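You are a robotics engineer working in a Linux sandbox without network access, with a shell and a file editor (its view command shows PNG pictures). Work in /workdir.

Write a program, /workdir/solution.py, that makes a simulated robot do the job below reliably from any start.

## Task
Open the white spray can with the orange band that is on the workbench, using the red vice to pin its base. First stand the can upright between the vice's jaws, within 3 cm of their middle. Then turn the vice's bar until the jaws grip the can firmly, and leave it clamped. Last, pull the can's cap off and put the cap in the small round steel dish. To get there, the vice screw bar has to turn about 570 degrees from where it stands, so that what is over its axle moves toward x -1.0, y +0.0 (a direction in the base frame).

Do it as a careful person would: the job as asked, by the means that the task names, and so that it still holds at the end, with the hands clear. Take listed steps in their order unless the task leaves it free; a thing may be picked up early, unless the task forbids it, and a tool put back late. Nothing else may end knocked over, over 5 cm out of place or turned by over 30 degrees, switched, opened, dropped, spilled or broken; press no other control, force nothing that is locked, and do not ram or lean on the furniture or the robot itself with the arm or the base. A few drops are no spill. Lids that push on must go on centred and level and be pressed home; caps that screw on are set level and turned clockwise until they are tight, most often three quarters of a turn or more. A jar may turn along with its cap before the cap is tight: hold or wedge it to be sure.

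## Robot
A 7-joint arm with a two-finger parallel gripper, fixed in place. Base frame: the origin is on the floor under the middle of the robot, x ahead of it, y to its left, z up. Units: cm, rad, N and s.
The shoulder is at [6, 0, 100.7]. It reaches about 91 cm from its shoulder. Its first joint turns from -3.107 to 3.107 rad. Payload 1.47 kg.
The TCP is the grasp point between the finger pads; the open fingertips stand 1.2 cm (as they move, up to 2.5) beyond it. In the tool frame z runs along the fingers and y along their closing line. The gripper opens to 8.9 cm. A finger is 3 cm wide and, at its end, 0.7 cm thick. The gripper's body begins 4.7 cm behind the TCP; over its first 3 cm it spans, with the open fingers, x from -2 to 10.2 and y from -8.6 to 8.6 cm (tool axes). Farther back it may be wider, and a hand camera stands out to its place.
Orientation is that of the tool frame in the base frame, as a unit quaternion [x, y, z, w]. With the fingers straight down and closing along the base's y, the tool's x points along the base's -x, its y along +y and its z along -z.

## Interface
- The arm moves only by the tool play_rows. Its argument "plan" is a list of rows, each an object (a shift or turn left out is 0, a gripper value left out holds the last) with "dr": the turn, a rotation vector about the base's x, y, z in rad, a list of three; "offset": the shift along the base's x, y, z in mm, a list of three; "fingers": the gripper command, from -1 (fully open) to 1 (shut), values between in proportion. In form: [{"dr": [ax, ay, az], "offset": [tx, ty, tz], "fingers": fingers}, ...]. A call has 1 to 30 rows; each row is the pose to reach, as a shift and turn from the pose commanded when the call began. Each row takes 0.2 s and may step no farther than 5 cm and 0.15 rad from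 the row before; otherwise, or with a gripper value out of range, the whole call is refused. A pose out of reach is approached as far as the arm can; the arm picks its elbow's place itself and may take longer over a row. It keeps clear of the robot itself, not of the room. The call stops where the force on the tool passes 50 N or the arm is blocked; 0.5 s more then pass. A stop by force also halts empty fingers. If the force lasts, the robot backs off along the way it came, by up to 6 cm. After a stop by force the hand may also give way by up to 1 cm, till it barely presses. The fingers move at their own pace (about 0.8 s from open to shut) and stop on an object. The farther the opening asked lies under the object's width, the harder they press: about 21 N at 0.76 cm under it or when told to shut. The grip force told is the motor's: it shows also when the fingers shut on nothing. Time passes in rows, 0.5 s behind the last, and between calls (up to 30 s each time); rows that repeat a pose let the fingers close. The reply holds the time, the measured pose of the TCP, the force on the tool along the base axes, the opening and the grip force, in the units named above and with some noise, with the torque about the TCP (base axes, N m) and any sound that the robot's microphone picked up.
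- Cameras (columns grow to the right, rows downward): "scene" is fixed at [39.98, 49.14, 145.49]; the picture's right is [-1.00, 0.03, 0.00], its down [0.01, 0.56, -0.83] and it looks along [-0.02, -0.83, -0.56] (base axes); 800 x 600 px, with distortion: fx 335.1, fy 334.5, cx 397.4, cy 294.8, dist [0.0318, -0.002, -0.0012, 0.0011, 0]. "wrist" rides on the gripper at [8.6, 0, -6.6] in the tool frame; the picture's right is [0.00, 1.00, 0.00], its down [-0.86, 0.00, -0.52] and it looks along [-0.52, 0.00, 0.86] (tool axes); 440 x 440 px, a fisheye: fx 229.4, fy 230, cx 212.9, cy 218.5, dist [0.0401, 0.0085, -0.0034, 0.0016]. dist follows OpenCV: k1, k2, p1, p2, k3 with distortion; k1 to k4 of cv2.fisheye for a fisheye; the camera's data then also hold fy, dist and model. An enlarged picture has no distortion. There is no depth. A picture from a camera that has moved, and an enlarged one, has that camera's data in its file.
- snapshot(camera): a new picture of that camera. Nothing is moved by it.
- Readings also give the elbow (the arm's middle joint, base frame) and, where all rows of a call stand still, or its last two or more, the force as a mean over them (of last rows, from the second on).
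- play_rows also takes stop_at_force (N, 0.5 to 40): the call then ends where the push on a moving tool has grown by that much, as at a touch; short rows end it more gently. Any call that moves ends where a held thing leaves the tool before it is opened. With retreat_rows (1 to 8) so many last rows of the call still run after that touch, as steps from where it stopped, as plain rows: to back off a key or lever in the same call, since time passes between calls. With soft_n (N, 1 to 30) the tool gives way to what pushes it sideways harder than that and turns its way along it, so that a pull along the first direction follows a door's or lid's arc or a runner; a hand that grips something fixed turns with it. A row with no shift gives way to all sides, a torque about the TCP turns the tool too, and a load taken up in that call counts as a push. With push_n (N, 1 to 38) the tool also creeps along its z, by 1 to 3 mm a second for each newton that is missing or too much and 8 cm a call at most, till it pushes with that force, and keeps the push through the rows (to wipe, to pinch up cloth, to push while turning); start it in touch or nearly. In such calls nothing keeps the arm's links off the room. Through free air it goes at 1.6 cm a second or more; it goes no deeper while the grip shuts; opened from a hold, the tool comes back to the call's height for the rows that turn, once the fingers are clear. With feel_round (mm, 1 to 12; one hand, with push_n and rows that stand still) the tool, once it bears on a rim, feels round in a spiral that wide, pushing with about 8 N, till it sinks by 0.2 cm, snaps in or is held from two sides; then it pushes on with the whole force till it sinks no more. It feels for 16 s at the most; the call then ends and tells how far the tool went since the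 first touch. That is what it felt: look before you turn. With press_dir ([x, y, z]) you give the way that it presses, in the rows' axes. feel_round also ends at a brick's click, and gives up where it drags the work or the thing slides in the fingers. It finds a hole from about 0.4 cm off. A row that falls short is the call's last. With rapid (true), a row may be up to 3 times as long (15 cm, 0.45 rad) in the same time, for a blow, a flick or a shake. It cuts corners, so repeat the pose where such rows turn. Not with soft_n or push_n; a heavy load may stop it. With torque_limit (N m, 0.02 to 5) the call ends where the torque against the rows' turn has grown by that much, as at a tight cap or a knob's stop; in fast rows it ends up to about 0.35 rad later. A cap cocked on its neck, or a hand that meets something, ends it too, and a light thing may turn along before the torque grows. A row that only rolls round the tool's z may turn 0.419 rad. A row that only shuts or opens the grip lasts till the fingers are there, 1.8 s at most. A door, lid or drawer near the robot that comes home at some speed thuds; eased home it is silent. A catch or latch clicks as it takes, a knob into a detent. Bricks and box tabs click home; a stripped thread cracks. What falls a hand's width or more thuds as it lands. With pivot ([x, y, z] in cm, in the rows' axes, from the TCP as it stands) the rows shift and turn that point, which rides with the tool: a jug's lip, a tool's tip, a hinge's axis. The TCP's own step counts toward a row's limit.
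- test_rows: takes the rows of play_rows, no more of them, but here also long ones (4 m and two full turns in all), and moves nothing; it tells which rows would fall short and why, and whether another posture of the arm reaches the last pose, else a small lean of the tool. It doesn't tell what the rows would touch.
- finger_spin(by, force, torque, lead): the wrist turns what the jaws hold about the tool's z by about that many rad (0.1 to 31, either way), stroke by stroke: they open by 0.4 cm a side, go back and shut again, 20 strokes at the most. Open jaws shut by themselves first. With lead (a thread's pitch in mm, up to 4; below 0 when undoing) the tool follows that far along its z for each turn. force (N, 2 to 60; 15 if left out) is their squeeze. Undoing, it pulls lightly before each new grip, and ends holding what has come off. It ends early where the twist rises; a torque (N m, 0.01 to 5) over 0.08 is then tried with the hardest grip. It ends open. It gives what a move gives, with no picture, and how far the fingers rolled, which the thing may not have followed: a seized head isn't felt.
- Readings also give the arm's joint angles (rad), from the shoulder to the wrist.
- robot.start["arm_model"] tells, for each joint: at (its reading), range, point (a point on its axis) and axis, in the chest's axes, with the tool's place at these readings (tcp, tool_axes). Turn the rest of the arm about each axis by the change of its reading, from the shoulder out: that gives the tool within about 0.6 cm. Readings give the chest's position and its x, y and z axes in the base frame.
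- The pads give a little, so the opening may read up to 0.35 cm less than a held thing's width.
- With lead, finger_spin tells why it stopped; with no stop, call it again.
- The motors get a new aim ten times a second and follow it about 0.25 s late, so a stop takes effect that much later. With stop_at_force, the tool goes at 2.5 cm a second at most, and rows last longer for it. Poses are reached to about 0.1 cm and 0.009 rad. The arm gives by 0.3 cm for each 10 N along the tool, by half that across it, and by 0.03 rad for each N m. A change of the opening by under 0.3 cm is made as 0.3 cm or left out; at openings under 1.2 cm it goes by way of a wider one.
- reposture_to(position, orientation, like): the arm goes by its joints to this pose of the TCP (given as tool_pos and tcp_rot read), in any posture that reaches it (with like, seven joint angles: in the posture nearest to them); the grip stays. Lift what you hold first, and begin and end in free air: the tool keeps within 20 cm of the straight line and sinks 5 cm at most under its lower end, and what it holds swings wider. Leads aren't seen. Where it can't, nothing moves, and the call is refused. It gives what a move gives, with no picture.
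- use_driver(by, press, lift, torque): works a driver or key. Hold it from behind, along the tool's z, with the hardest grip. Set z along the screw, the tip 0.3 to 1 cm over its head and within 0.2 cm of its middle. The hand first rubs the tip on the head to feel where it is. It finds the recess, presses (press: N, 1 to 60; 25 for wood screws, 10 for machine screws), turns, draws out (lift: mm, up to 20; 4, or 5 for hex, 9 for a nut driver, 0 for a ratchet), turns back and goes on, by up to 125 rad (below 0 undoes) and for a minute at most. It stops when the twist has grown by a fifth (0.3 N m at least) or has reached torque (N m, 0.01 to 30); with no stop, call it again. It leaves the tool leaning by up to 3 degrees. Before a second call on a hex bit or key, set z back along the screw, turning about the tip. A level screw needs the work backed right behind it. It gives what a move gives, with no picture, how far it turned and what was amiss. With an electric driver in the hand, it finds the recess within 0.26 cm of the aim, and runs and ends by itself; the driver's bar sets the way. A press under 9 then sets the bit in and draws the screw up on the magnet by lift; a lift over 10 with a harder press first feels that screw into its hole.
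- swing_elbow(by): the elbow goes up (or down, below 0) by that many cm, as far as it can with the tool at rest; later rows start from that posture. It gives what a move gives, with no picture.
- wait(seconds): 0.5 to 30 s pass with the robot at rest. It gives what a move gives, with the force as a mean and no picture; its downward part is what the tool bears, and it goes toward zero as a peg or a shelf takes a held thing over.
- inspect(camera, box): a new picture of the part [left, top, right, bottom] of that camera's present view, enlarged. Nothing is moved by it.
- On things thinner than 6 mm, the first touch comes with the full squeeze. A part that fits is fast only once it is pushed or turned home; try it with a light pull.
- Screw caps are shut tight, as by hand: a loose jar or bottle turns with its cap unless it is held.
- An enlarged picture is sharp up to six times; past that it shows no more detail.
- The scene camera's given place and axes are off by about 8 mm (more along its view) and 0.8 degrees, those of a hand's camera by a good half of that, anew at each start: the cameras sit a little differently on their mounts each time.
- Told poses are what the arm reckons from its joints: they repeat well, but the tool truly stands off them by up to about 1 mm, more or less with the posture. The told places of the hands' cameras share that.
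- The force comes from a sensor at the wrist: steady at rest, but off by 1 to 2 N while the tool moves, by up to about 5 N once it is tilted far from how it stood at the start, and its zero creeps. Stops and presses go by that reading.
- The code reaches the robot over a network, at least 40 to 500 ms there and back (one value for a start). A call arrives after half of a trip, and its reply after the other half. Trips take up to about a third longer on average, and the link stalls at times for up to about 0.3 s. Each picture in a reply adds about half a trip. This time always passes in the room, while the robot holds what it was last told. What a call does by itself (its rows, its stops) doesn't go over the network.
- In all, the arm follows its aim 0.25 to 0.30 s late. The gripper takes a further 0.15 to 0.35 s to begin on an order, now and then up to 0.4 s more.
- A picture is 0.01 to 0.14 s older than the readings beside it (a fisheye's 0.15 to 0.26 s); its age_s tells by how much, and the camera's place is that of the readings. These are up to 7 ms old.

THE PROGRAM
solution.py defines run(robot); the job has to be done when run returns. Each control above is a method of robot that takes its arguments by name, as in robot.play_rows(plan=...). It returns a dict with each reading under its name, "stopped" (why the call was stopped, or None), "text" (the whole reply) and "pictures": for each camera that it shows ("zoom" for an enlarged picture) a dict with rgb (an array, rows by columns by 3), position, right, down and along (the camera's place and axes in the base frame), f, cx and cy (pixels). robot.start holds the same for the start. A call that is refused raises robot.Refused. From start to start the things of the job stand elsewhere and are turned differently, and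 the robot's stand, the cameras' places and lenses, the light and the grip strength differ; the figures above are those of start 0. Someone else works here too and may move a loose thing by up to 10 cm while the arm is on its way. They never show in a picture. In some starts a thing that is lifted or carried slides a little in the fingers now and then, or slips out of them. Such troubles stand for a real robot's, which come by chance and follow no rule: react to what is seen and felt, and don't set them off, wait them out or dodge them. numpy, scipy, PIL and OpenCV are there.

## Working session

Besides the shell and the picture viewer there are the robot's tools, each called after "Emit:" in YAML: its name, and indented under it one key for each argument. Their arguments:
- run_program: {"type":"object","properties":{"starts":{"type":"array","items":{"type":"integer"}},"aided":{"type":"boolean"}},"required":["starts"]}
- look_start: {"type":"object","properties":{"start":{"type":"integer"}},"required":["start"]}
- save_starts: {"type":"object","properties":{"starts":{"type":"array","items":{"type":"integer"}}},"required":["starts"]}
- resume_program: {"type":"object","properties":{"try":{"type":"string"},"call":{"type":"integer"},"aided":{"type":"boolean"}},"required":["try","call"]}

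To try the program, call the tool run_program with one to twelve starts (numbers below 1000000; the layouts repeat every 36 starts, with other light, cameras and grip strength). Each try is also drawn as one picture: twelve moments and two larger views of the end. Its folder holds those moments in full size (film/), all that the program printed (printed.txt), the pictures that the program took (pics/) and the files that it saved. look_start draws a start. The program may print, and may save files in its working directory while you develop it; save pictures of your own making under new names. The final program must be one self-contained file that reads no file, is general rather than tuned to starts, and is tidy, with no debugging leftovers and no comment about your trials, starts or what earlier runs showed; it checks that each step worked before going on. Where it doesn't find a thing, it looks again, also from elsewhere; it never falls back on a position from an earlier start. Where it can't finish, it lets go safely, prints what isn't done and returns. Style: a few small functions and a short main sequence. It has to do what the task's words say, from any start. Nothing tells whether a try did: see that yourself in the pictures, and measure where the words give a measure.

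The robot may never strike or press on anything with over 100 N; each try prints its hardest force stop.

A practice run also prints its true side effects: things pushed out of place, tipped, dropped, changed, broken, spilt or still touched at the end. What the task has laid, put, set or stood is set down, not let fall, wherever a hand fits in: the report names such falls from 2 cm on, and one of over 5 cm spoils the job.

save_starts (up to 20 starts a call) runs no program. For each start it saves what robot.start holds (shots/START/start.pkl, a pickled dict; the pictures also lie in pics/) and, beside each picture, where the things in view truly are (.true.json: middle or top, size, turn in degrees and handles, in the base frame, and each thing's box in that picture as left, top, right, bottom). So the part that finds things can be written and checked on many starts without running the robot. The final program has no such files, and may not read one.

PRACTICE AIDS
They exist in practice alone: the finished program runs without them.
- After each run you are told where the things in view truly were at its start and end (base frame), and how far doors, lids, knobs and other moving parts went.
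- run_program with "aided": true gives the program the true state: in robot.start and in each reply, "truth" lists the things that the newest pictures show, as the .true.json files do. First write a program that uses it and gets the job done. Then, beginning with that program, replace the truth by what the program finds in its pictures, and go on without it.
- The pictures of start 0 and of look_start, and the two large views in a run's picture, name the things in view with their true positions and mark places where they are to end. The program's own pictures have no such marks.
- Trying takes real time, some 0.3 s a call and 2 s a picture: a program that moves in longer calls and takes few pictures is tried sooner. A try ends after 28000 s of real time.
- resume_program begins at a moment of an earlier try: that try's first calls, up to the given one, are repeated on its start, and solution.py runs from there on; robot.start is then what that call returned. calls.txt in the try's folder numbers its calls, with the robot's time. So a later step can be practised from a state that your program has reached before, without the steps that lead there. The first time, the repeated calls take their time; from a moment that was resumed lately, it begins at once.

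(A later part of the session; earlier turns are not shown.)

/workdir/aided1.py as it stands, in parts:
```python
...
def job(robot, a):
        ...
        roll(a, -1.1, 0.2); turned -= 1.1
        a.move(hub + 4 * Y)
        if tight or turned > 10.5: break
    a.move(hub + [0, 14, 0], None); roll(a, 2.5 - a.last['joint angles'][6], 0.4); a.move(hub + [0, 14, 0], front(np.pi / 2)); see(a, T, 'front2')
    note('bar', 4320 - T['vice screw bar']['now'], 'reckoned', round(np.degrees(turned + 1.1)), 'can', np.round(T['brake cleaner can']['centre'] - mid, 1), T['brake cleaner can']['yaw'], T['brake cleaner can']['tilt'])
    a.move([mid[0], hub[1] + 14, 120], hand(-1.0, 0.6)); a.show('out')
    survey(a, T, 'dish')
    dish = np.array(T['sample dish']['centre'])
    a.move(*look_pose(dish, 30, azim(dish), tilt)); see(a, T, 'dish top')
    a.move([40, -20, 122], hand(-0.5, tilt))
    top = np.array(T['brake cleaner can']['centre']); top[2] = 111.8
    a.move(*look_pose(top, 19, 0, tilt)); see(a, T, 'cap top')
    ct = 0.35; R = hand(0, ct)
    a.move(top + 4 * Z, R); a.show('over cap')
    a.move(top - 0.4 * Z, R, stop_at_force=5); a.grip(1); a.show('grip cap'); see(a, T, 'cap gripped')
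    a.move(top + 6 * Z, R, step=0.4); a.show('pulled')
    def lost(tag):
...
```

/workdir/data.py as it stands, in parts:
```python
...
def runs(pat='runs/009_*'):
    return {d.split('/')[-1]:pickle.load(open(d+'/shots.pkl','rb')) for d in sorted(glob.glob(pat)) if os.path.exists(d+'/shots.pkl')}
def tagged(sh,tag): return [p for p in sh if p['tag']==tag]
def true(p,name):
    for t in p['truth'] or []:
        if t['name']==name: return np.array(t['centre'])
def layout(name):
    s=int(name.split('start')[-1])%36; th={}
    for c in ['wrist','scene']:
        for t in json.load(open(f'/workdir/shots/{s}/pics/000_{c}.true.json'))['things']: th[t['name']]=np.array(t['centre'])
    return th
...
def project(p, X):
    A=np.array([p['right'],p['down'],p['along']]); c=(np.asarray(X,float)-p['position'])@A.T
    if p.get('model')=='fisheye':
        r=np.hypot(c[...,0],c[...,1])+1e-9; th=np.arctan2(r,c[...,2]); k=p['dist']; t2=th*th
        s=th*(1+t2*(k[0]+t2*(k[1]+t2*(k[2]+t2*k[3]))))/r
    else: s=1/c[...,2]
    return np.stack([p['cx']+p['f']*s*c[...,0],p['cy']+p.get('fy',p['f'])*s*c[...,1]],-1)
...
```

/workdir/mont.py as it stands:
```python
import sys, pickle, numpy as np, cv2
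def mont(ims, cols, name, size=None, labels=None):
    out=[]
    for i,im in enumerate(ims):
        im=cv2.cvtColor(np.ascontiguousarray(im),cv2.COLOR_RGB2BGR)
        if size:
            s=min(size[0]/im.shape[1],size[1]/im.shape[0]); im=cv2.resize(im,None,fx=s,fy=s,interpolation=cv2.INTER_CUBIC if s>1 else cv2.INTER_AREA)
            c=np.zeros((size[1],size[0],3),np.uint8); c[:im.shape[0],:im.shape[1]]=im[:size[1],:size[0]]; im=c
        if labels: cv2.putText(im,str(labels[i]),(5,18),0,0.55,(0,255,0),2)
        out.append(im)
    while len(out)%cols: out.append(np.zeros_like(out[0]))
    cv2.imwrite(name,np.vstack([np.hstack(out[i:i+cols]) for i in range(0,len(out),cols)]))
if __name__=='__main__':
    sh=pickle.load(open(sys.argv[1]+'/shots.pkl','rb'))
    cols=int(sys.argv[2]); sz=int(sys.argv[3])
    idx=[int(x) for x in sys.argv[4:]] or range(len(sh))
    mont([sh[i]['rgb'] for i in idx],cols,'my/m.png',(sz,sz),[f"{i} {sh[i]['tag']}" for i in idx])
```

```bash
cd /workdir && cat > see.py <<'EOF'
from collections import namedtuple

import cv2
import numpy as np
from scipy.ndimage import gaussian_filter1d, map_coordinates
from scipy.optimize import least_squares
from scipy.spatial.transform import Rotation

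X, Y, Z = np.eye(3)
CAN_RADIUS, CAN_HEIGHT, CAP_HEIGHT = 3.3, 17.6, 4.6
DISH_RADIUS, DISH_HEIGHT = 4.45, 2.3
MOUNT_SPREAD = np.array([0.5] * 3 + [0.008] * 3)


class Picture:
    def __init__(self, data, mount):
        self.data, self.mount = data, mount
        self.eye = np.array(data['position'])
        self.axes = np.array([data['right'], data['down'], data['along']])
        r, g, b = cv2.split(np.log(cv2.GaussianBlur(np.float32(data['rgb']), (0, 0), 0.7) + 8))
        self.layers = {'red': (r - g) / 0.5, 'white': b / 0.3, 'grey': (b - r) / 0.25}

    def pixels(self, points):
        p = (points - self.eye) @ self.axes.T - self.mount[:3]
        p = p - np.cross(self.mount[3:], p)
        radius = np.hypot(p[..., 0], p[..., 1]) + 1e-9
        angle = np.arctan2(radius, p[..., 2])
        scale = angle / radius * np.polyval([*self.data['dist'][::-1], 1], angle ** 2)
        return p[..., :2] * scale[..., None] * [self.data['f'], self.data['fy']] + [self.data['cx'], self.data['cy']]

    def sample(self, colour, points):
        pixels = self.pixels(points)
        return map_coordinates(self.layers[colour], [pixels[..., 1], pixels[..., 0]], order=1, cval=np.nan)


VICE_EDGES = [((0.5, -4.46, 6.22), (6.4, -4.46, 6.22), Y, 7), ((0.5, 4.46, 6.22), (6.4, 4.46, 6.22), -Y, 7),
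              ((7.06, -5.6, 6.22), (7.06, -5.0, 6.22), X, 3), ((7.06, 5.0, 6.22), (7.06, 5.6, 6.22), X, 3),
              ((6.0, -6.18, 6.22), (6.4, -6.18, 6.22), -Y, 2), ((4.8, 6.18, 6.22), (6.4, 6.18, 6.22), Y, 3),
              ((8.47, -13.3, -5.0), (8.47, -10.5, -5.0), X, 4), ((5.0, -15.73, -5.0), (6.0, -15.73, -5.0), -Y, 2),
              ((0.5, -15.15, 0.3), (3.0, -15.15, 0.3), -Y, 3), ((2.0, 9.12, 1.0), (2.8, 9.12, 1.0), Y, 2)]


class Vice:
    colour = 'red'

    def outline(self, places, eye):
        points = np.vstack([np.linspace(a, b, n) for a, b, _, n in VICE_EDGES])
        normals = np.vstack([[out] * n for _, _, out, n in VICE_EDGES])
        points, normals = (np.vstack([half, half * [-1, 1, 1]]) for half in (points, normals))
        return places[..., None, :] + points, normals


class Round(namedtuple('Round', 'colour radius height')):
    def outline(self, places, eye):
        angles = np.linspace(0, 2 * np.pi, 48, endpoint=False)
        normals = np.column_stack([np.cos(angles), np.sin(angles), 0 * angles])
        facing = (eye - places) @ normals.T > self.radius
        return places[..., None, :] + self.radius * normals - self.height * facing[..., None] * Z, normals


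VICE, CAP, DISH = Vice(), Round('white', CAN_RADIUS, CAP_HEIGHT), Round('grey', DISH_RADIUS, 0)


def support(picture, thing, places, margin):
    points, normals = thing.outline(places, picture.eye)
    step = picture.sample(thing.colour, points - margin * normals) - picture.sample(thing.colour, points + margin * normals)
    return np.clip(np.nan_to_num(step), 0, 1)


def search(picture, thing, around, reach, rise=0):
    grid = around + np.mgrid[-reach:reach + 0.1:0.5, -reach:reach + 0.1:0.5, -rise:rise + 0.1:2].reshape(3, -1).T
    scores = np.concatenate([support(picture, thing, part, 0.6).mean(-1) for part in np.array_split(grid, len(grid) // 2000 + 1)])
    return grid, scores
EOF
cat > t1.py <<'EOF'
from see import *
from data import runs,tagged,true,layout
import time,sys
np.set_printoptions(precision=2,suppress=True,linewidth=200)
R={**runs('runs/006_*'),**runs('runs/009_*')}
for k,sh in R.items():
    L=layout(k); p=(tagged(sh,'survey1')+tagged(sh,'home'))[0]; P=Picture(p,np.zeros(6)); out=[k]
    for thing,t,rise in ((VICE,L['vice jaw']+[0,-3.4,-0.8],6),(CAP,np.r_[L['brake cleaner can'][:2],105.6],0),(DISH,np.r_[L['sample dish'][:2],90.3],0)):
        t0=time.time(); g,s=search(P,thing,np.array([45,-25,t[2]]),40,rise); i=s.argmax(); far=np.linalg.norm((g-t)[:,:2],axis=1)>(9 if rise else 4); j=np.where(far,s,0).argmax()
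        out+=[g[i]-t,s[~far].max().round(2),'F',s[j].round(2),g[j][:2],round(time.time()-t0,1),'|']
    print(*out)
EOF
python3 t1.py
```

```text
006_start0 [ 0.  -0.8  0. ] 0.92 F 0.34 [ 51.5 -16.5] 8.2 | [ 0.1 -1.1  0. ] 0.96 F 0.61 [ 38. -23.] 0.8 | [ 0.1 -0.6  0. ] 0.96 F 0.79 [ 55.5 -41.5] 0.8 |
006_start19 [0.  0.7 0. ] 0.89 F 0.39 [51.5  4. ] 8.0 | [0.  0.5 0. ] 0.99 F 0.79 [22.5 -9. ] 0.9 | [-0.2  1.3  0. ] 1.0 F 0.81 [ 56.  -44.5] 0.8 |
006_start3 [ 0.  -0.3  2. ] 0.97 F 0.37 [ 47.  -30.5] 7.0 | [ 0. -1.  0.] 1.0 F 0.77 [22.5 -9.5] 0.5 | [ 0.  -0.4  0. ] 1.0 F 0.78 [ 49. -54.] 0.5 |
006_start30 [0.  0.2 0. ] 0.92 F 0.35 [ 55.  -30.5] 8.2 | [-0.4 -0.3  0. ] 1.0 F 0.77 [22.5 -9.5] 0.8 | [-0.1 -0.2  0. ] 1.0 F 0.63 [ 59.  -53.5] 0.8 |
009_start37 [ 0.5 -0.8  2. ] 0.75 F 0.43 [ 47.  -11.5] 7.2 | [ 0.5 -0.5  0. ] 0.99 F 0.77 [ 46.  -21.5] 0.6 | [0.9 0.1 0. ] 0.99 F 0.8 [ 50.  -38.5] 0.6 |
009_start38 [-0.5 -0.3  2. ] 0.92 F 0.41 [56.  4.] 6.6 | [0. 0. 0.] 0.97 F 0.79 [22. -9.] 0.4 | [-0.3  0.2  0. ] 1.0 F 0.79 [ 63.5 -45.5] 0.5 |
009_start40 [ 0.5 -0.3  0. ] 0.77 F 0.44 [ 47. -12.] 7.0 | [0.5 0.  0. ] 0.98 F 0.64 [ 85. -25.] 0.4 | [0.6 0.3 0. ] 0.77 F 0.71 [ 49.5 -38. ] 0.6 |
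009_start41 [ 0.5 -0.3  0. ] 0.8 F 0.43 [ 47.  -11.5] 7.9 | [0.5 0.  0. ] 0.99 F 0.66 [ 35.  -42.5] 0.6 | [0.3 0.6 0. ] 1.0 F 0.87 [ 49. -38.] 0.6 |
009_start43 [0.  0.2 2. ] 0.91 F 0.4 [52.  6.] 7.3 | [0.1 0.1 0. ] 1.0 F 0.82 [22.5 -9. ] 0.5 | [-0.1  0.6  0. ] 0.96 F 0.54 [ 54. -32.] 0.4 |
009_start44 [-0.5 -0.3  2. ] 0.89 F 0.36 [ 51. -16.] 7.9 | [ 0.  -0.5  0. ] 1.0 F 0.77 [22.5 -9.5] 0.7 | [-0.2 -0.2  0. ] 1.0 F 0.63 [ 56.5 -46.5] 0.6 |
009_start46 [0.5 0.2 0. ] 0.94 F 0.35 [ 55.5 -30.5] 6.9 | [ 0.5 -0.5  0. ] 1.0 F 0.96 [22.5 -9. ] 0.5 | [0.5 0.2 0. ] 0.98 F 0.57 [ 10.5 -58. ] 0.5 |
009_start47 [-0.5 -0.8  0. ] 0.88 F 0.39 [ 51.  -12.5] 6.3 | [-0.5  0.   0. ] 0.96 F 0.79 [22.  -9.5] 0.5 | [-0.5 -0.3  0. ] 1.0 F 0.97 [ 55.5 -38.5] 0.6 |
009_start48 [0.  0.2 0. ] 0.87 F 0.37 [ 55. -26.] 7.6 | [0.5 0.  0. ] 0.98 F 0.76 [ 23. -10.] 0.6 | [0.1 0.  0. ] 1.0 F 0.96 [ 64.  -45.5] 0.6 |
009_start53 [ 0.  -0.3  0. ] 0.92 F 0.4 [56.  3.] 7.4 | [ 0.  -0.5  0. ] 1.0 F 0.81 [ 23.5 -10.5] 0.6 | [ 0.5 -0.1  0. ] 1.0 F 0.78 [ 64. -46.] 0.6 |
```

```bash
cd /workdir && cat > t2.py <<'EOF'
from data import *
R=runs('runs/009_*'); ims=[]
for k,sh in R.items():
  for tag,i in (('front2',0),('vice',0),('survey1',0)):
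    p=tagged(sh,tag)[i]; c=true(p,'lid')
    if c is None: c=true(p,'brake cleaner can')+[0,0,7.2]
    top=c+[0,0,2.3]; e=p['position']-top; a0=np.arctan2(e[1],e[0])
    a,z=np.meshgrid(a0+np.linspace(-1.4,1.4,180),np.arange(0,18,0.05))
    P=top+np.stack([3.3*np.cos(a),3.3*np.sin(a),-z],-1); q=project(p,P).astype(np.float32); im=cv2.remap(p['rgb'],q[...,0],q[...,1],cv2.INTER_LINEAR)
    for j in range(18): im[j*20,:(14 if j%5==0 else 6)]=(0,255,0)
    ims.append(im)
ims=ims[0::3]+ims[1::3]+ims[2::3]
mont(ims,10,'my/m.png')
EOF
python3 t2.py
```

```text
(no output)
```

View /workdir/my/m.png

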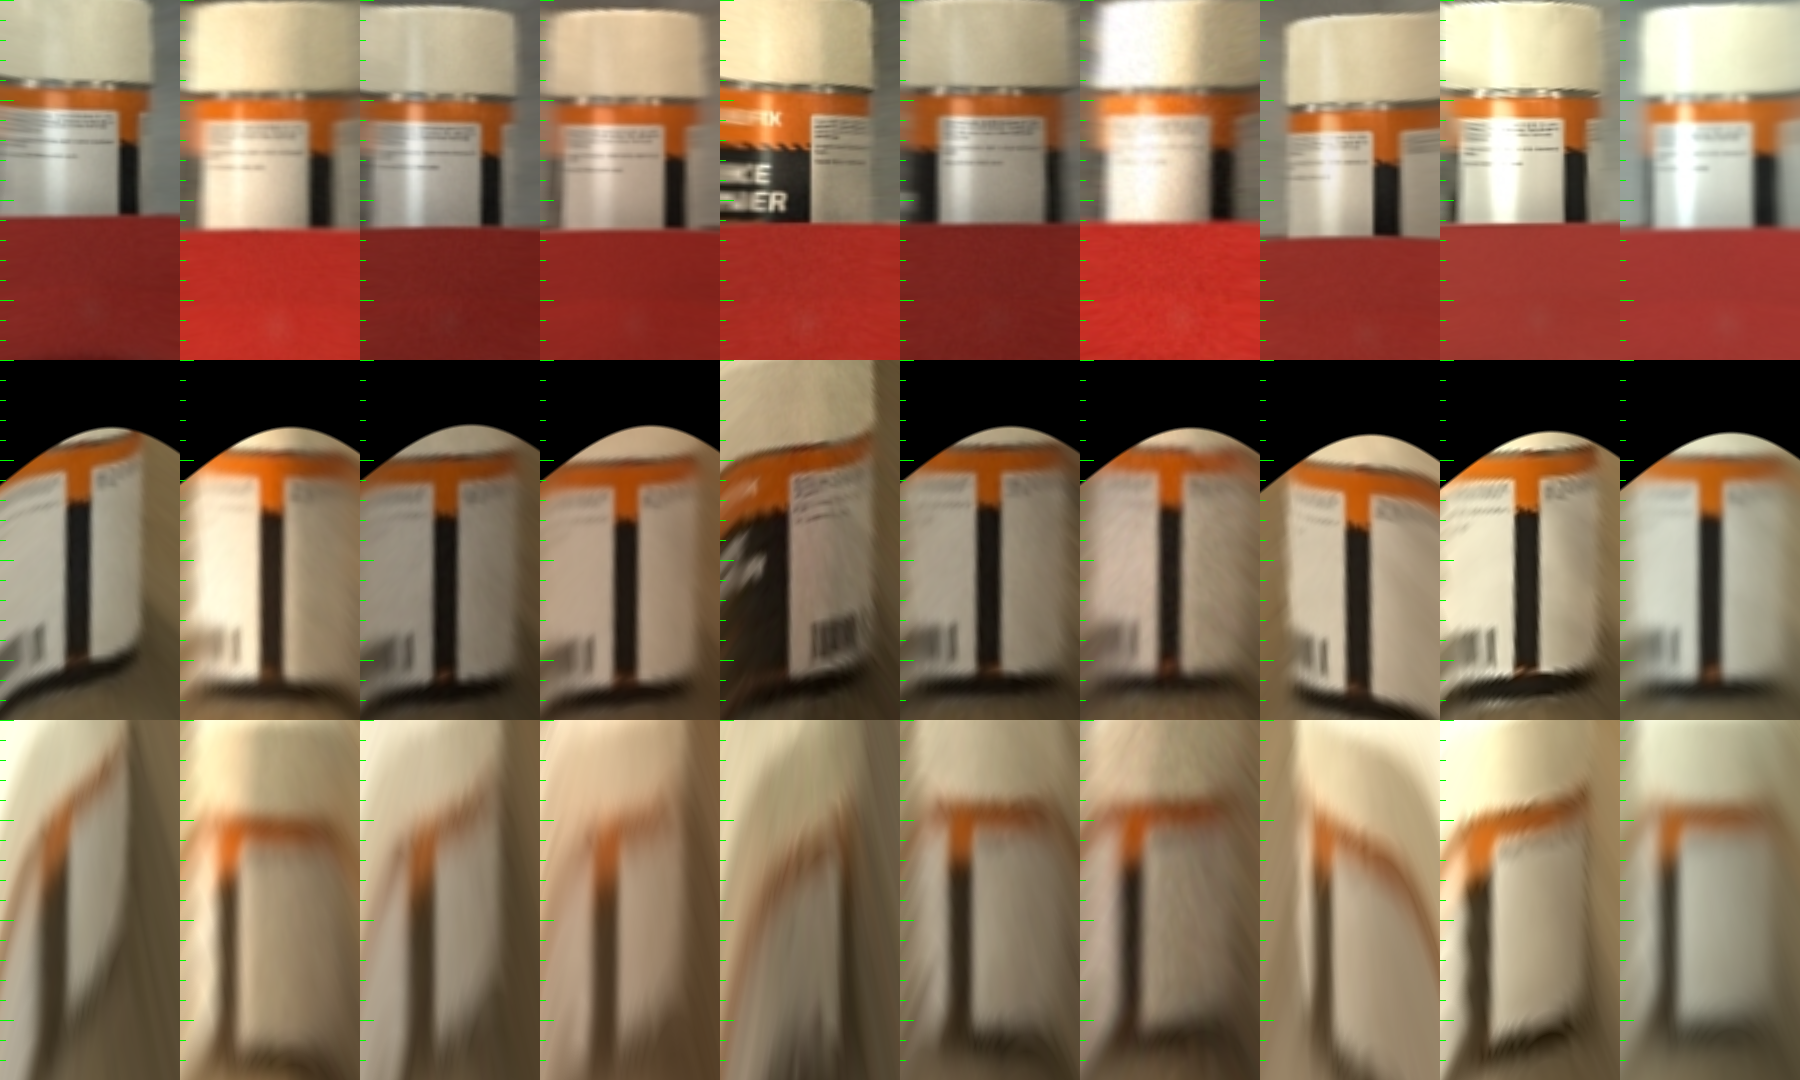

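```bash
cd /workdir && grep -h "^turn\|^wait" runs/009_start48/log.txt | sed 's/ p \[.*\] T/ T/; s/ w 8.*J \[.*, \([-0-9.]*\)\] stop/ J7 \1/' | cut -c1-90 | tail -22; echo; grep -h "turn" runs/008_start19/printed.txt | sed 's/ p \[.*\] T/ T/; s/ w [0-9].*J \[.*, \([-0-9.]*\)\] stop/ J7 \1/' | cut -c1-110 | tail -14; grep -h "^front\|^back" runs/009_*/log.txt | sed 's/.* J/J/' | awk 'NR%5==2' | cut -c1-70; python3 - <<'EOF'
import json
for s in (0,19):
  for t in json.load(open(f'/workdir/shots/{s}/pics/000_scene.true.json'))['things']: print(s,t['name'],t['centre'],t.get('size'))
EOF
```

```text
turn 528.4 t 123.0 T [-0.06, 0.62, -0.05] J7 1.836 None
turn 530.3 t 124.2 T [-0.02, 0.8, 0.02] J7 1.869 None
turn 532.7 t 125.4 T [-0.07, 0.56, -0.04] J7 1.911 None
turn 535.0 t 126.6 T [-0.07, 0.42, -0.01] J7 1.951 None
turn 537.3 t 127.8 T [-0.05, 0.31, -0.01] J7 1.99 None
turn 539.2 t 129.0 T [-0.04, 0.25, 0.04] J7 2.023 None
turn 541.4 t 130.2 T [-0.03, 0.2, -0.02] J7 2.061 None
turn 543.6 t 131.4 T [-0.02, 0.18, -0.05] J7 2.098 None
turn 545.5 t 132.7 T [-0.04, 0.17, 0.02] J7 2.129 None
turn 547.5 t 133.9 T [-0.06, 0.16, 0.04] J7 2.164 None
turn 549.4 t 135.1 T [-0.05, 0.17, 0.04] J7 2.197 None
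turn 551.7 t 136.3 T [-0.05, 0.23, -0.02] J7 2.238 None
turn 553.4 t 137.4 T [-0.04, 0.2, -0.05] J7 2.265 None
turn 555.4 t 138.6 T [-0.07, 0.28, -0.01] J7 2.3 None
turn 557.2 t 139.9 T [-0.01, 0.32, -0.13] J7 2.332 None
turn 559.0 t 141.1 T [-0.05, 0.42, -0.06] J7 2.363 None
turn 560.8 t 142.3 T [-0.04, 0.6, -0.08] J7 2.393 None
turn 562.4 t 143.5 T [-0.01, 0.89, -0.04] J7 2.421 None
turn 563.7 t 144.6 T [-0.02, 1.27, -0.11] J7 2.442 None
turn 564.9 t 145.8 T [-0.06, 1.78, -0.04] J7 2.464 None
turn 566.0 t 147.0 T [-0.05, 2.35, 0.02] J7 2.485 None
wait t 150.8 T [-0.04, 2.36, -0.05] J7 2.487 None

turn 8 bar 527.4 can [52.0, -6.6, 102.3] 42.0 0 F [-1.3, -1.5, -2.5] T 0.19 None
turn 10 bar 529.7 can [52.0, -6.6, 102.3] 42.0 0 F [-0.9, -2.0, -4.6] T 0.21 None
turn 12 bar 531.8 can [52.0, -6.6, 102.3] 43.0 0 F [-0.8, -1.4, -4.5] T 0.19 None
turn 14 bar 533.8 can [52.0, -6.6, 102.3] 43.0 0 F [-1.2, -1.3, -2.1] T 0.12 None
turn 16 bar 536.4 can [52.0, -6.6, 102.3] 43.0 0 F [-1.2, -1.3, -2.1] T 0.08 None
turn 32 bar 551.6 can [52.0, -6.6, 102.3] 45.0 0 F [-0.4, -1.3, -0.1] T 0.17 None
turn 40 bar 559.2 can [52.0, -6.7, 102.3] 45.0 0 F [-0.3, -1.6, 0.1] T 0.45 None
turn 44 bar 562.3 can [52.0, -6.7, 102.3] 45.0 0 F [0.0, -1.3, 0.2] T 0.86 None
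turn 46 bar 563.6 can [52.0, -6.7, 102.3] 45.0 0 F [0.0, -1.2, 0.6] T 1.25 None
turn 48 bar 564.8 can [52.0, -6.7, 102.3] 45.0 0 F [0.6, -1.2, 1.1] T 1.78 None
turn 50 bar 565.6 can [52.0, -6.7, 102.3] 45.0 0 F [1.3, -1.1, 2.1] T 2.38 None
turn 52 bar 566.4 can [52.0, -6.7, 102.3] 45.0 0 F [2.0, -1.2, 2.9] T 3.07 None
turn 54 bar 566.9 can [52.0, -6.7, 102.3] 45.0 0 F [3.1, -1.1, 4.0] T 3.79 None
turn 56 bar 567.5 can [52.0, -6.7, 102.3] 45.0 0 F [4.1, -1.2, 4.8] T 4.38 None
front {'brake ': ([47.0, -1.4, 102.3], 0), 'vice s': ([47.0, 9.7, 92.6
front2 {'brake ': ([47.0, -1.7, 102.3], 0), 'vice s': ([47.0, 8.8, 92.
J [0.36, 0.941, 0.417, 1.379, -1.342, 2.229, -1.391] stop None
J [0.436, 0.866, 0.532, 1.546, -1.134, 2.351, 1.119] stop None
J [0.771, 1.056, 0.295, 1.119, -1.084, 2.417, 2.51] stop None
J [0.192, 1.009, 0.888, 1.56, -1.306, 2.546, -1.342] stop None
J [0.279, 0.883, 0.579, 1.559, -1.302, 2.314, -2.11] stop None
front {'brake ': ([52.1, -6.4, 102.3], 0), 'vice s': ([52.0, 4.7, 92.6
front2 {'brake ': ([52.0, -6.7, 102.3], 0), 'vice s': ([52.0, 3.8, 92.
J [0.227, 0.88, 0.463, 1.527, -1.389, 2.197, -1.391] stop None
J [0.553, 0.922, 0.323, 1.381, -1.173, 2.26, 0.944] stop None
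J [0.73, 1.18, 0.089, 0.899, -1.197, 2.262, 2.246] stop None
J [0.356, 0.948, 0.424, 1.374, -1.353, 2.241, -1.412] stop None
J [0.367, 0.965, 0.44, 1.346, -1.363, 2.255, -2.267] stop None
0 brake cleaner can [51.4, -34.4, 96.1] [6.6, 6.6, 16.2]
0 vice jaw [52.0, -2.8, 95.0] None
0 vice screw bar [52.0, 4.7, 92.6] None
0 sample dish [35.4, -23.4, 89.1] [9.0, 8.8, 2.3]
0 lid [51.4, -34.4, 103.3] [6.6, 6.6, 4.6]
19 brake cleaner can [52.0, -38.0, 96.1] [6.6, 6.6, 16.2]
19 vice jaw [52.0, -2.8, 95.0] None
19 vice screw bar [52.0, 4.7, 92.6] None
19 sample dish [41.7, -51.8, 89.1] [9.0, 8.8, 2.3]
19 lid [52.0, -38.0, 103.3] [6.6, 6.6, 4.6]
```

```bash
cd /workdir && cat > see.py <<'EOF'
from dataclasses import dataclass

import cv2
import numpy as np
from scipy.ndimage import gaussian_filter1d, map_coordinates
from scipy.optimize import least_squares
from scipy.spatial.transform import Rotation

X, Y, Z = np.eye(3)
CAN_RADIUS, CAN_HEIGHT, CAP_HEIGHT = 3.3, 17.6, 4.6
DISH_RADIUS, DISH_HEIGHT = 4.45, 2.3
MOUNT_SPREAD = np.array([0.5] * 3 + [0.008] * 3)


def unit(vectors):
    return vectors / (np.linalg.norm(vectors, axis=-1, keepdims=True) + 1e-9)


class Picture:
    """A picture of the wrist camera. `mount` is the camera's shift and turn off its told pose."""

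    def __init__(self, data, mount):
        self.data, self.mount = data, mount
        self.eye = np.array(data['position'])
        r, g, b = cv2.split(np.log(cv2.GaussianBlur(np.float32(data['rgb']), (0, 0), 0.7) + 8))
        self.layers = {'red': (r - g) / 0.6, 'white': b / 0.3, 'grey': (b - r) / 0.25}

    def pixels(self, points, mount):
        data = self.data
        seen = (points - self.eye) @ np.transpose([data['right'], data['down'], data['along']]) - mount[:3]
        seen -= np.cross(mount[3:], seen)
        angle = np.arctan2(np.hypot(seen[..., :1], seen[..., 1:2]), seen[..., 2:])
        angle *= np.polyval([*data['dist'][::-1], 1], angle ** 2)
        return unit(seen[..., :2]) * angle * [data['f'], data['fy']] + [data['cx'], data['cy']]

    def sample(self, colour, points):
        pixels = self.pixels(points, self.mount)
        return map_coordinates(self.layers[colour], [pixels[..., 1], pixels[..., 0]], order=1, cval=np.nan)

    def contrast(self, colour, points, outward):
        step = self.sample(colour, points - outward) - self.sample(colour, points + outward)
        return np.clip(np.nan_to_num(step), 0, 1)


@dataclass
class Casting:
    edges: list
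    colour = 'red'

    def outline(self, places, eye):
        points = np.vstack([np.linspace(start, end, count) for start, end, _, count in self.edges])
        normals = np.vstack([[outward] * count for _, _, outward, count in self.edges])
        points, normals = (np.vstack([half, half * [-1, 1, 1]]) for half in (points, normals))
        return places[..., None, :] + points, normals


@dataclass
class Round:
    colour: str
    radius: float
    height: float

    def outline(self, places, eye):
        angles = np.linspace(0, 2 * np.pi, 48, endpoint=False)
        normals = np.outer(np.cos(angles), X) + np.outer(np.sin(angles), Y)
        facing = (eye - places) @ normals.T > self.radius
        return places[..., None, :] + self.radius * normals - self.height * facing[..., None] * Z, normals


MOVING_JAW = Casting([((0.5, 4.46, 6.22), (6.4, 4.46, 6.22), -Y, 7), ((7.06, 4.9, 6.22), (7.06, 5.5, 6.22), X, 3),
                      ((4.8, 6.18, 6.22), (6.4, 6.18, 6.22), Y, 3), ((2.0, 9.12, 1.0), (2.8, 9.12, 1.0), Y, 2)])
VICE = Casting(MOVING_JAW.edges + [
    ((0.5, -4.46, 6.22), (6.4, -4.46, 6.22), Y, 7), ((7.06, -5.5, 6.22), (7.06, -4.9, 6.22), X, 3),
    ((6.0, -6.18, 6.22), (6.4, -6.18, 6.22), -Y, 2), ((0.5, -15.15, 0.3), (3.0, -15.15, 0.3), -Y, 3),
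    ((8.47, -13.3, -5.0), (8.47, -10.5, -5.0), X, 4), ((5.0, -15.73, -5.0), (6.0, -15.73, -5.0), -Y, 2)])
CAP, DISH = Round('white', CAN_RADIUS, CAP_HEIGHT), Round('grey', DISH_RADIUS, 0)


def find_edges(picture, thing, place, reach):
    """The thing's outline points, their normals, and how far along these the picture shows an edge (or nan)."""
    points, normals = thing.outline(place, picture.eye)
    shifts = np.arange(-reach, reach, 0.02)
    profiles = picture.sample(thing.colour, points[:, None] + shifts[:, None] * normals[:, None])
    shift = shifts[np.nan_to_num(gaussian_filter1d(profiles, 3, order=1, mode='nearest')).argmin(1)]
    clear = picture.contrast(thing.colour, points + shift[:, None] * normals, 0.35 * normals) > 0.5
    return points, normals, np.where(clear, shift, np.nan)


def match(picture, thing, place, tolerance=0.2):
    """The share of the thing's outline that the picture shows at this place."""
    return np.mean(abs(find_edges(picture, thing, place, 0.5)[2]) < tolerance)


def fit(pictures, thing, place, unknowns, reaches=(0.8, 0.5, 0.4)):
    values = np.r_[place, pictures[0].mount]
    for reach in reaches:
        views = []
        for picture in pictures:
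            points, normals, shifts = find_edges(picture, thing, values[:3], reach)
            points, normals, shifts = (part[np.isfinite(shifts)] for part in (points, normals, shifts))
            edge = points + shifts[:, None] * normals
            pixels = picture.pixels(edge, picture.mount)
            along = unit(picture.pixels(edge + 0.1 * np.cross(normals, Z), picture.mount) - pixels)
            views.append((picture, points - values[:3], pixels, along[:, ::-1] * [1, -1]))

        def misses(free):
            trial = np.r_[free, values[unknowns:]]
            return np.concatenate([np.sum((picture.pixels(points + trial[:3], trial[3:]) - pixels) * across, 1)
                                   for picture, points, pixels, across in views] + [0.5 * trial[3:] / MOUNT_SPREAD])

        values[:unknowns] = least_squares(misses, values[:unknowns], loss='cauchy', f_scale=2 * reach,
                                          x_scale=np.r_[1, 1, 1, MOUNT_SPREAD][:unknowns]).x
        for picture in pictures:
            picture.mount = values[3:].copy()
    return values[:3]


def spot(picture, thing, around, reach, rise=0, log=None):
    span = np.arange(-reach, reach + 0.1, 0.5)
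    grid = around + np.stack(np.meshgrid(span, span, np.arange(-rise, rise + 0.1, 3)), -1).reshape(-1, 3)
    scores = []
    for places in np.array_split(grid, len(grid) // 1000 + 1):
        points, normals = thing.outline(places, picture.eye)
        scores.extend(picture.contrast(thing.colour, points[:, ::2], 0.6 * normals[::2]).mean(1))
    scores, found = np.array(scores), []
    while scores.max() > 0.4 and len(found) < 6:
        place = grid[scores.argmax()]
        scores[np.linalg.norm(grid - place, axis=1) < 2.5] = 0
        place = fit([picture], thing, place, 3 if rise else 2)
        found.append((match(picture, thing, place), place))
    return found
EOF
cat > t1.py <<'EOF'
from see import *
from data import runs,tagged,true,layout
import time,sys,pickle
np.set_printoptions(precision=2,suppress=True,linewidth=200)
R={**runs('runs/006_*'),**runs('runs/009_*')}; M={}
def rep(f,t,d=3):
    a=[x for x in f if np.linalg.norm((x[1]-t)[:2])<d]; b=[x for x in f if np.linalg.norm((x[1]-t)[:2])>=d]
    a=max(a,key=lambda x:x[0]) if a else (0,t); b=max(b,key=lambda x:x[0]) if b else (0,t)
    return f'{a[1]-t} {a[0]:.2f} F {b[0]:.2f} |'
for k,sh in R.items():
    L=layout(k); p=(tagged(sh,'survey1')+tagged(sh,'home'))[0]; P=Picture(p,np.zeros(6)); t=L['vice jaw']+[0,-3.4,-0.8]
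    t0=time.time(); f=spot(P,VICE,np.array([50,-15,93]),30,6); out=[k[-7:],rep(f,t,5),round(time.time()-t0,1)]
    V=[P]+[Picture(p,np.zeros(6)) for p in tagged(sh,'vice')]
    v=fit(V,VICE,max(f,key=lambda x:x[0])[1],9,(2,1,.5,.4)); M[k]=(v,P.mount)
    out+=[v-t,np.array([match(q,VICE,v) for q in V])]
    for thing,t in ((CAP,np.r_[L['brake cleaner can'][:2],105.6]),(DISH,np.r_[L['sample dish'][:2],90.3])):
        out.append(rep(spot(P,thing,np.array([45,-30,t[2]+v[2]-94.2]),35),t))
    print(*out)
pickle.dump(M,open('my/M.pkl','wb'))
EOF
python3 t1.py
```

```text
_start0 [-0.02 -0.82 -0.09] 0.88 F 0.00 | 1.6 [-0.08 -0.16  0.15] [0.85 0.99 1.   0.99 0.75] [-0.1   0.05  0.15] 0.92 F 0.40 | [-0.31 -0.1   0.15] 0.69 F 0.48 |
start19 [-0.11  0.5   0.15] 0.74 F 0.00 | 1.7 [0.02 0.05 0.17] [0.71 1.   0.99 1.   0.74] [-0.05  0.09  0.17] 0.98 F 0.46 | [-0.08  0.26  0.17] 0.50 F 0.46 |
_start3 [ 0.21 -0.1   0.54] 0.85 F 0.00 | 1.6 [-0.03 -0.16  0.1 ] [0.85 0.99 0.96 0.97 0.79] [-0.07 -0.04  0.1 ] 1.00 F 0.50 | [-0.07 -0.11  0.1 ] 0.69 F 0.56 |
start30 [-0.1  -0.02  0.07] 0.85 F 0.00 | 1.2 [ 0.08 -0.12  0.23] [0.78 0.99 0.97 0.99 0.61] [ 0.03 -0.04  0.23] 1.00 F 0.48 | [-0.04 -0.18  0.23] 0.75 F 0.48 |
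start37 [ 0.62 -0.16  0.28] 0.61 F 0.22 | 1.7 [ 0.05  0.05 -0.16] [0.62 0.96 0.97 0.96 0.72] [ 0.09  0.21 -0.16] 0.77 F 0.48 | [ 0.07  0.44 -0.16] 0.65 F 0.33 |
start38 [-0.34  0.15  0.5 ] 0.81 F 0.00 | 1.1 [-0.02  0.02  0.12] [0.82 0.97 0.94 0.99 0.67] [0.04 0.13 0.12] 0.98 F 0.46 | [-0.11 -0.12  0.12] 0.62 F 0.52 |
start40 [ 0.31  0.09 -0.11] 0.68 F 0.00 | 1.5 [-0.03  0.07  0.14] [0.71 0.86 0.96 0.96 0.72] [0.1  0.27 0.14] 0.75 F 0.40 | [ 0.16 -0.03  0.14] 0.56 F 0.35 |
start41 [ 0.25  0.   -0.51] 0.68 F 0.00 | 1.5 [ 0.03 -0.05  0.34] [0.67 0.96 1.   0.96 0.65] [-0.01  0.09  0.34] 0.77 F 0.46 | [ 0.08 -0.06  0.34] 0.50 F 0.38 |
start43 [-0.02  0.56  0.91] 0.83 F 0.00 | 1.6 [-0.02 -0.07  0.17] [0.83 0.99 1.   0.99 0.76] [-0.12  0.09  0.17] 0.75 F 0.52 | [-0.07 -0.12  0.17] 0.71 F 0.40 |
start44 [-0.12  0.    0.69] 0.76 F 0.00 | 1.7 [ 0.08 -0.04  0.24] [0.75 0.97 0.99 0.99 0.61] [0.05 0.07 0.24] 0.96 F 0.50 | [0.13 0.12 0.24] 0.71 F 0.56 |
start46 [ 0.37 -0.09  0.23] 0.82 F 0.00 | 1.6 [ 0.02 -0.01  0.49] [0.82 1.   1.   0.97 0.67] [0.08 0.07 0.49] 1.00 F 0.48 | [0.06 0.   0.49] 0.38 F 0.42 |
start47 [-0.62 -0.18 -0.47] 0.76 F 0.00 | 1.7 [-0.02  0.    0.21] [0.78 0.99 0.96 0.97 0.78] [-0.04  0.12  0.21] 1.00 F 0.46 | [-0.05  0.03  0.21] 0.73 F 0.46 |
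start48 [-0.01 -0.02  0.3 ] 0.79 F 0.00 | 1.5 [-0.1   0.05  0.2 ] [0.79 1.   1.   1.   0.76] [-0.07  0.18  0.2 ] 0.94 F 0.48 | [-0.18 -0.05  0.2 ] 0.69 F 0.48 |
start53 [-0.27 -0.43  0.03] 0.71 F 0.00 | 1.6 [0.04 0.05 0.06] [0.67 0.97 1.   1.   0.67] [0.04 0.18 0.06] 1.00 F 0.44 | [-0.    0.16  0.06] 0.52 F 0.54 |
```

```bash
cd /workdir && cat > t2.py <<'EOF'
from data import runs,tagged,true,layout,mont
from see import *
import pickle
R=runs('runs/009_*'); ims=[]; M=pickle.load(open('my/M.pkl','rb'))
for tag in ('survey1','dish2','dish top','beside','hover','done'):
  a=[];b=[]
  for k,sh in R.items():
    p=tagged(sh,tag)[0]; c=np.r_[layout(k)['sample dish'][:2],90.3]; P=Picture(p,M[k][1])
    u,v=np.meshgrid(np.arange(-7,7,0.08),np.arange(-7,7,0.08)); Q=c+np.stack([u,-v,0*u],-1); q=P.pixels(Q,P.mount).astype(np.float32)
    im=cv2.remap(p['rgb'],q[...,0],q[...,1],cv2.INTER_CUBIC); g=np.nan_to_num(P.sample('grey',Q)); g=np.uint8(np.clip((g+3.2)*70,0,255))[...,None].repeat(3,2)
    for t in np.linspace(0,6.28,13):
        for I in (im,g): cv2.circle(I,(int(round((7+4.45*np.cos(t))/.08)),int(round((7+4.45*np.sin(t))/.08))),1,(0,255,0),-1)
    a.append(im); b.append(g)
  ims+=a+(b if tag in('survey1','dish2') else [])
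mont(ims,10,'my/m.png')
EOF
python3 t2.py
```

```text
(no output)
```

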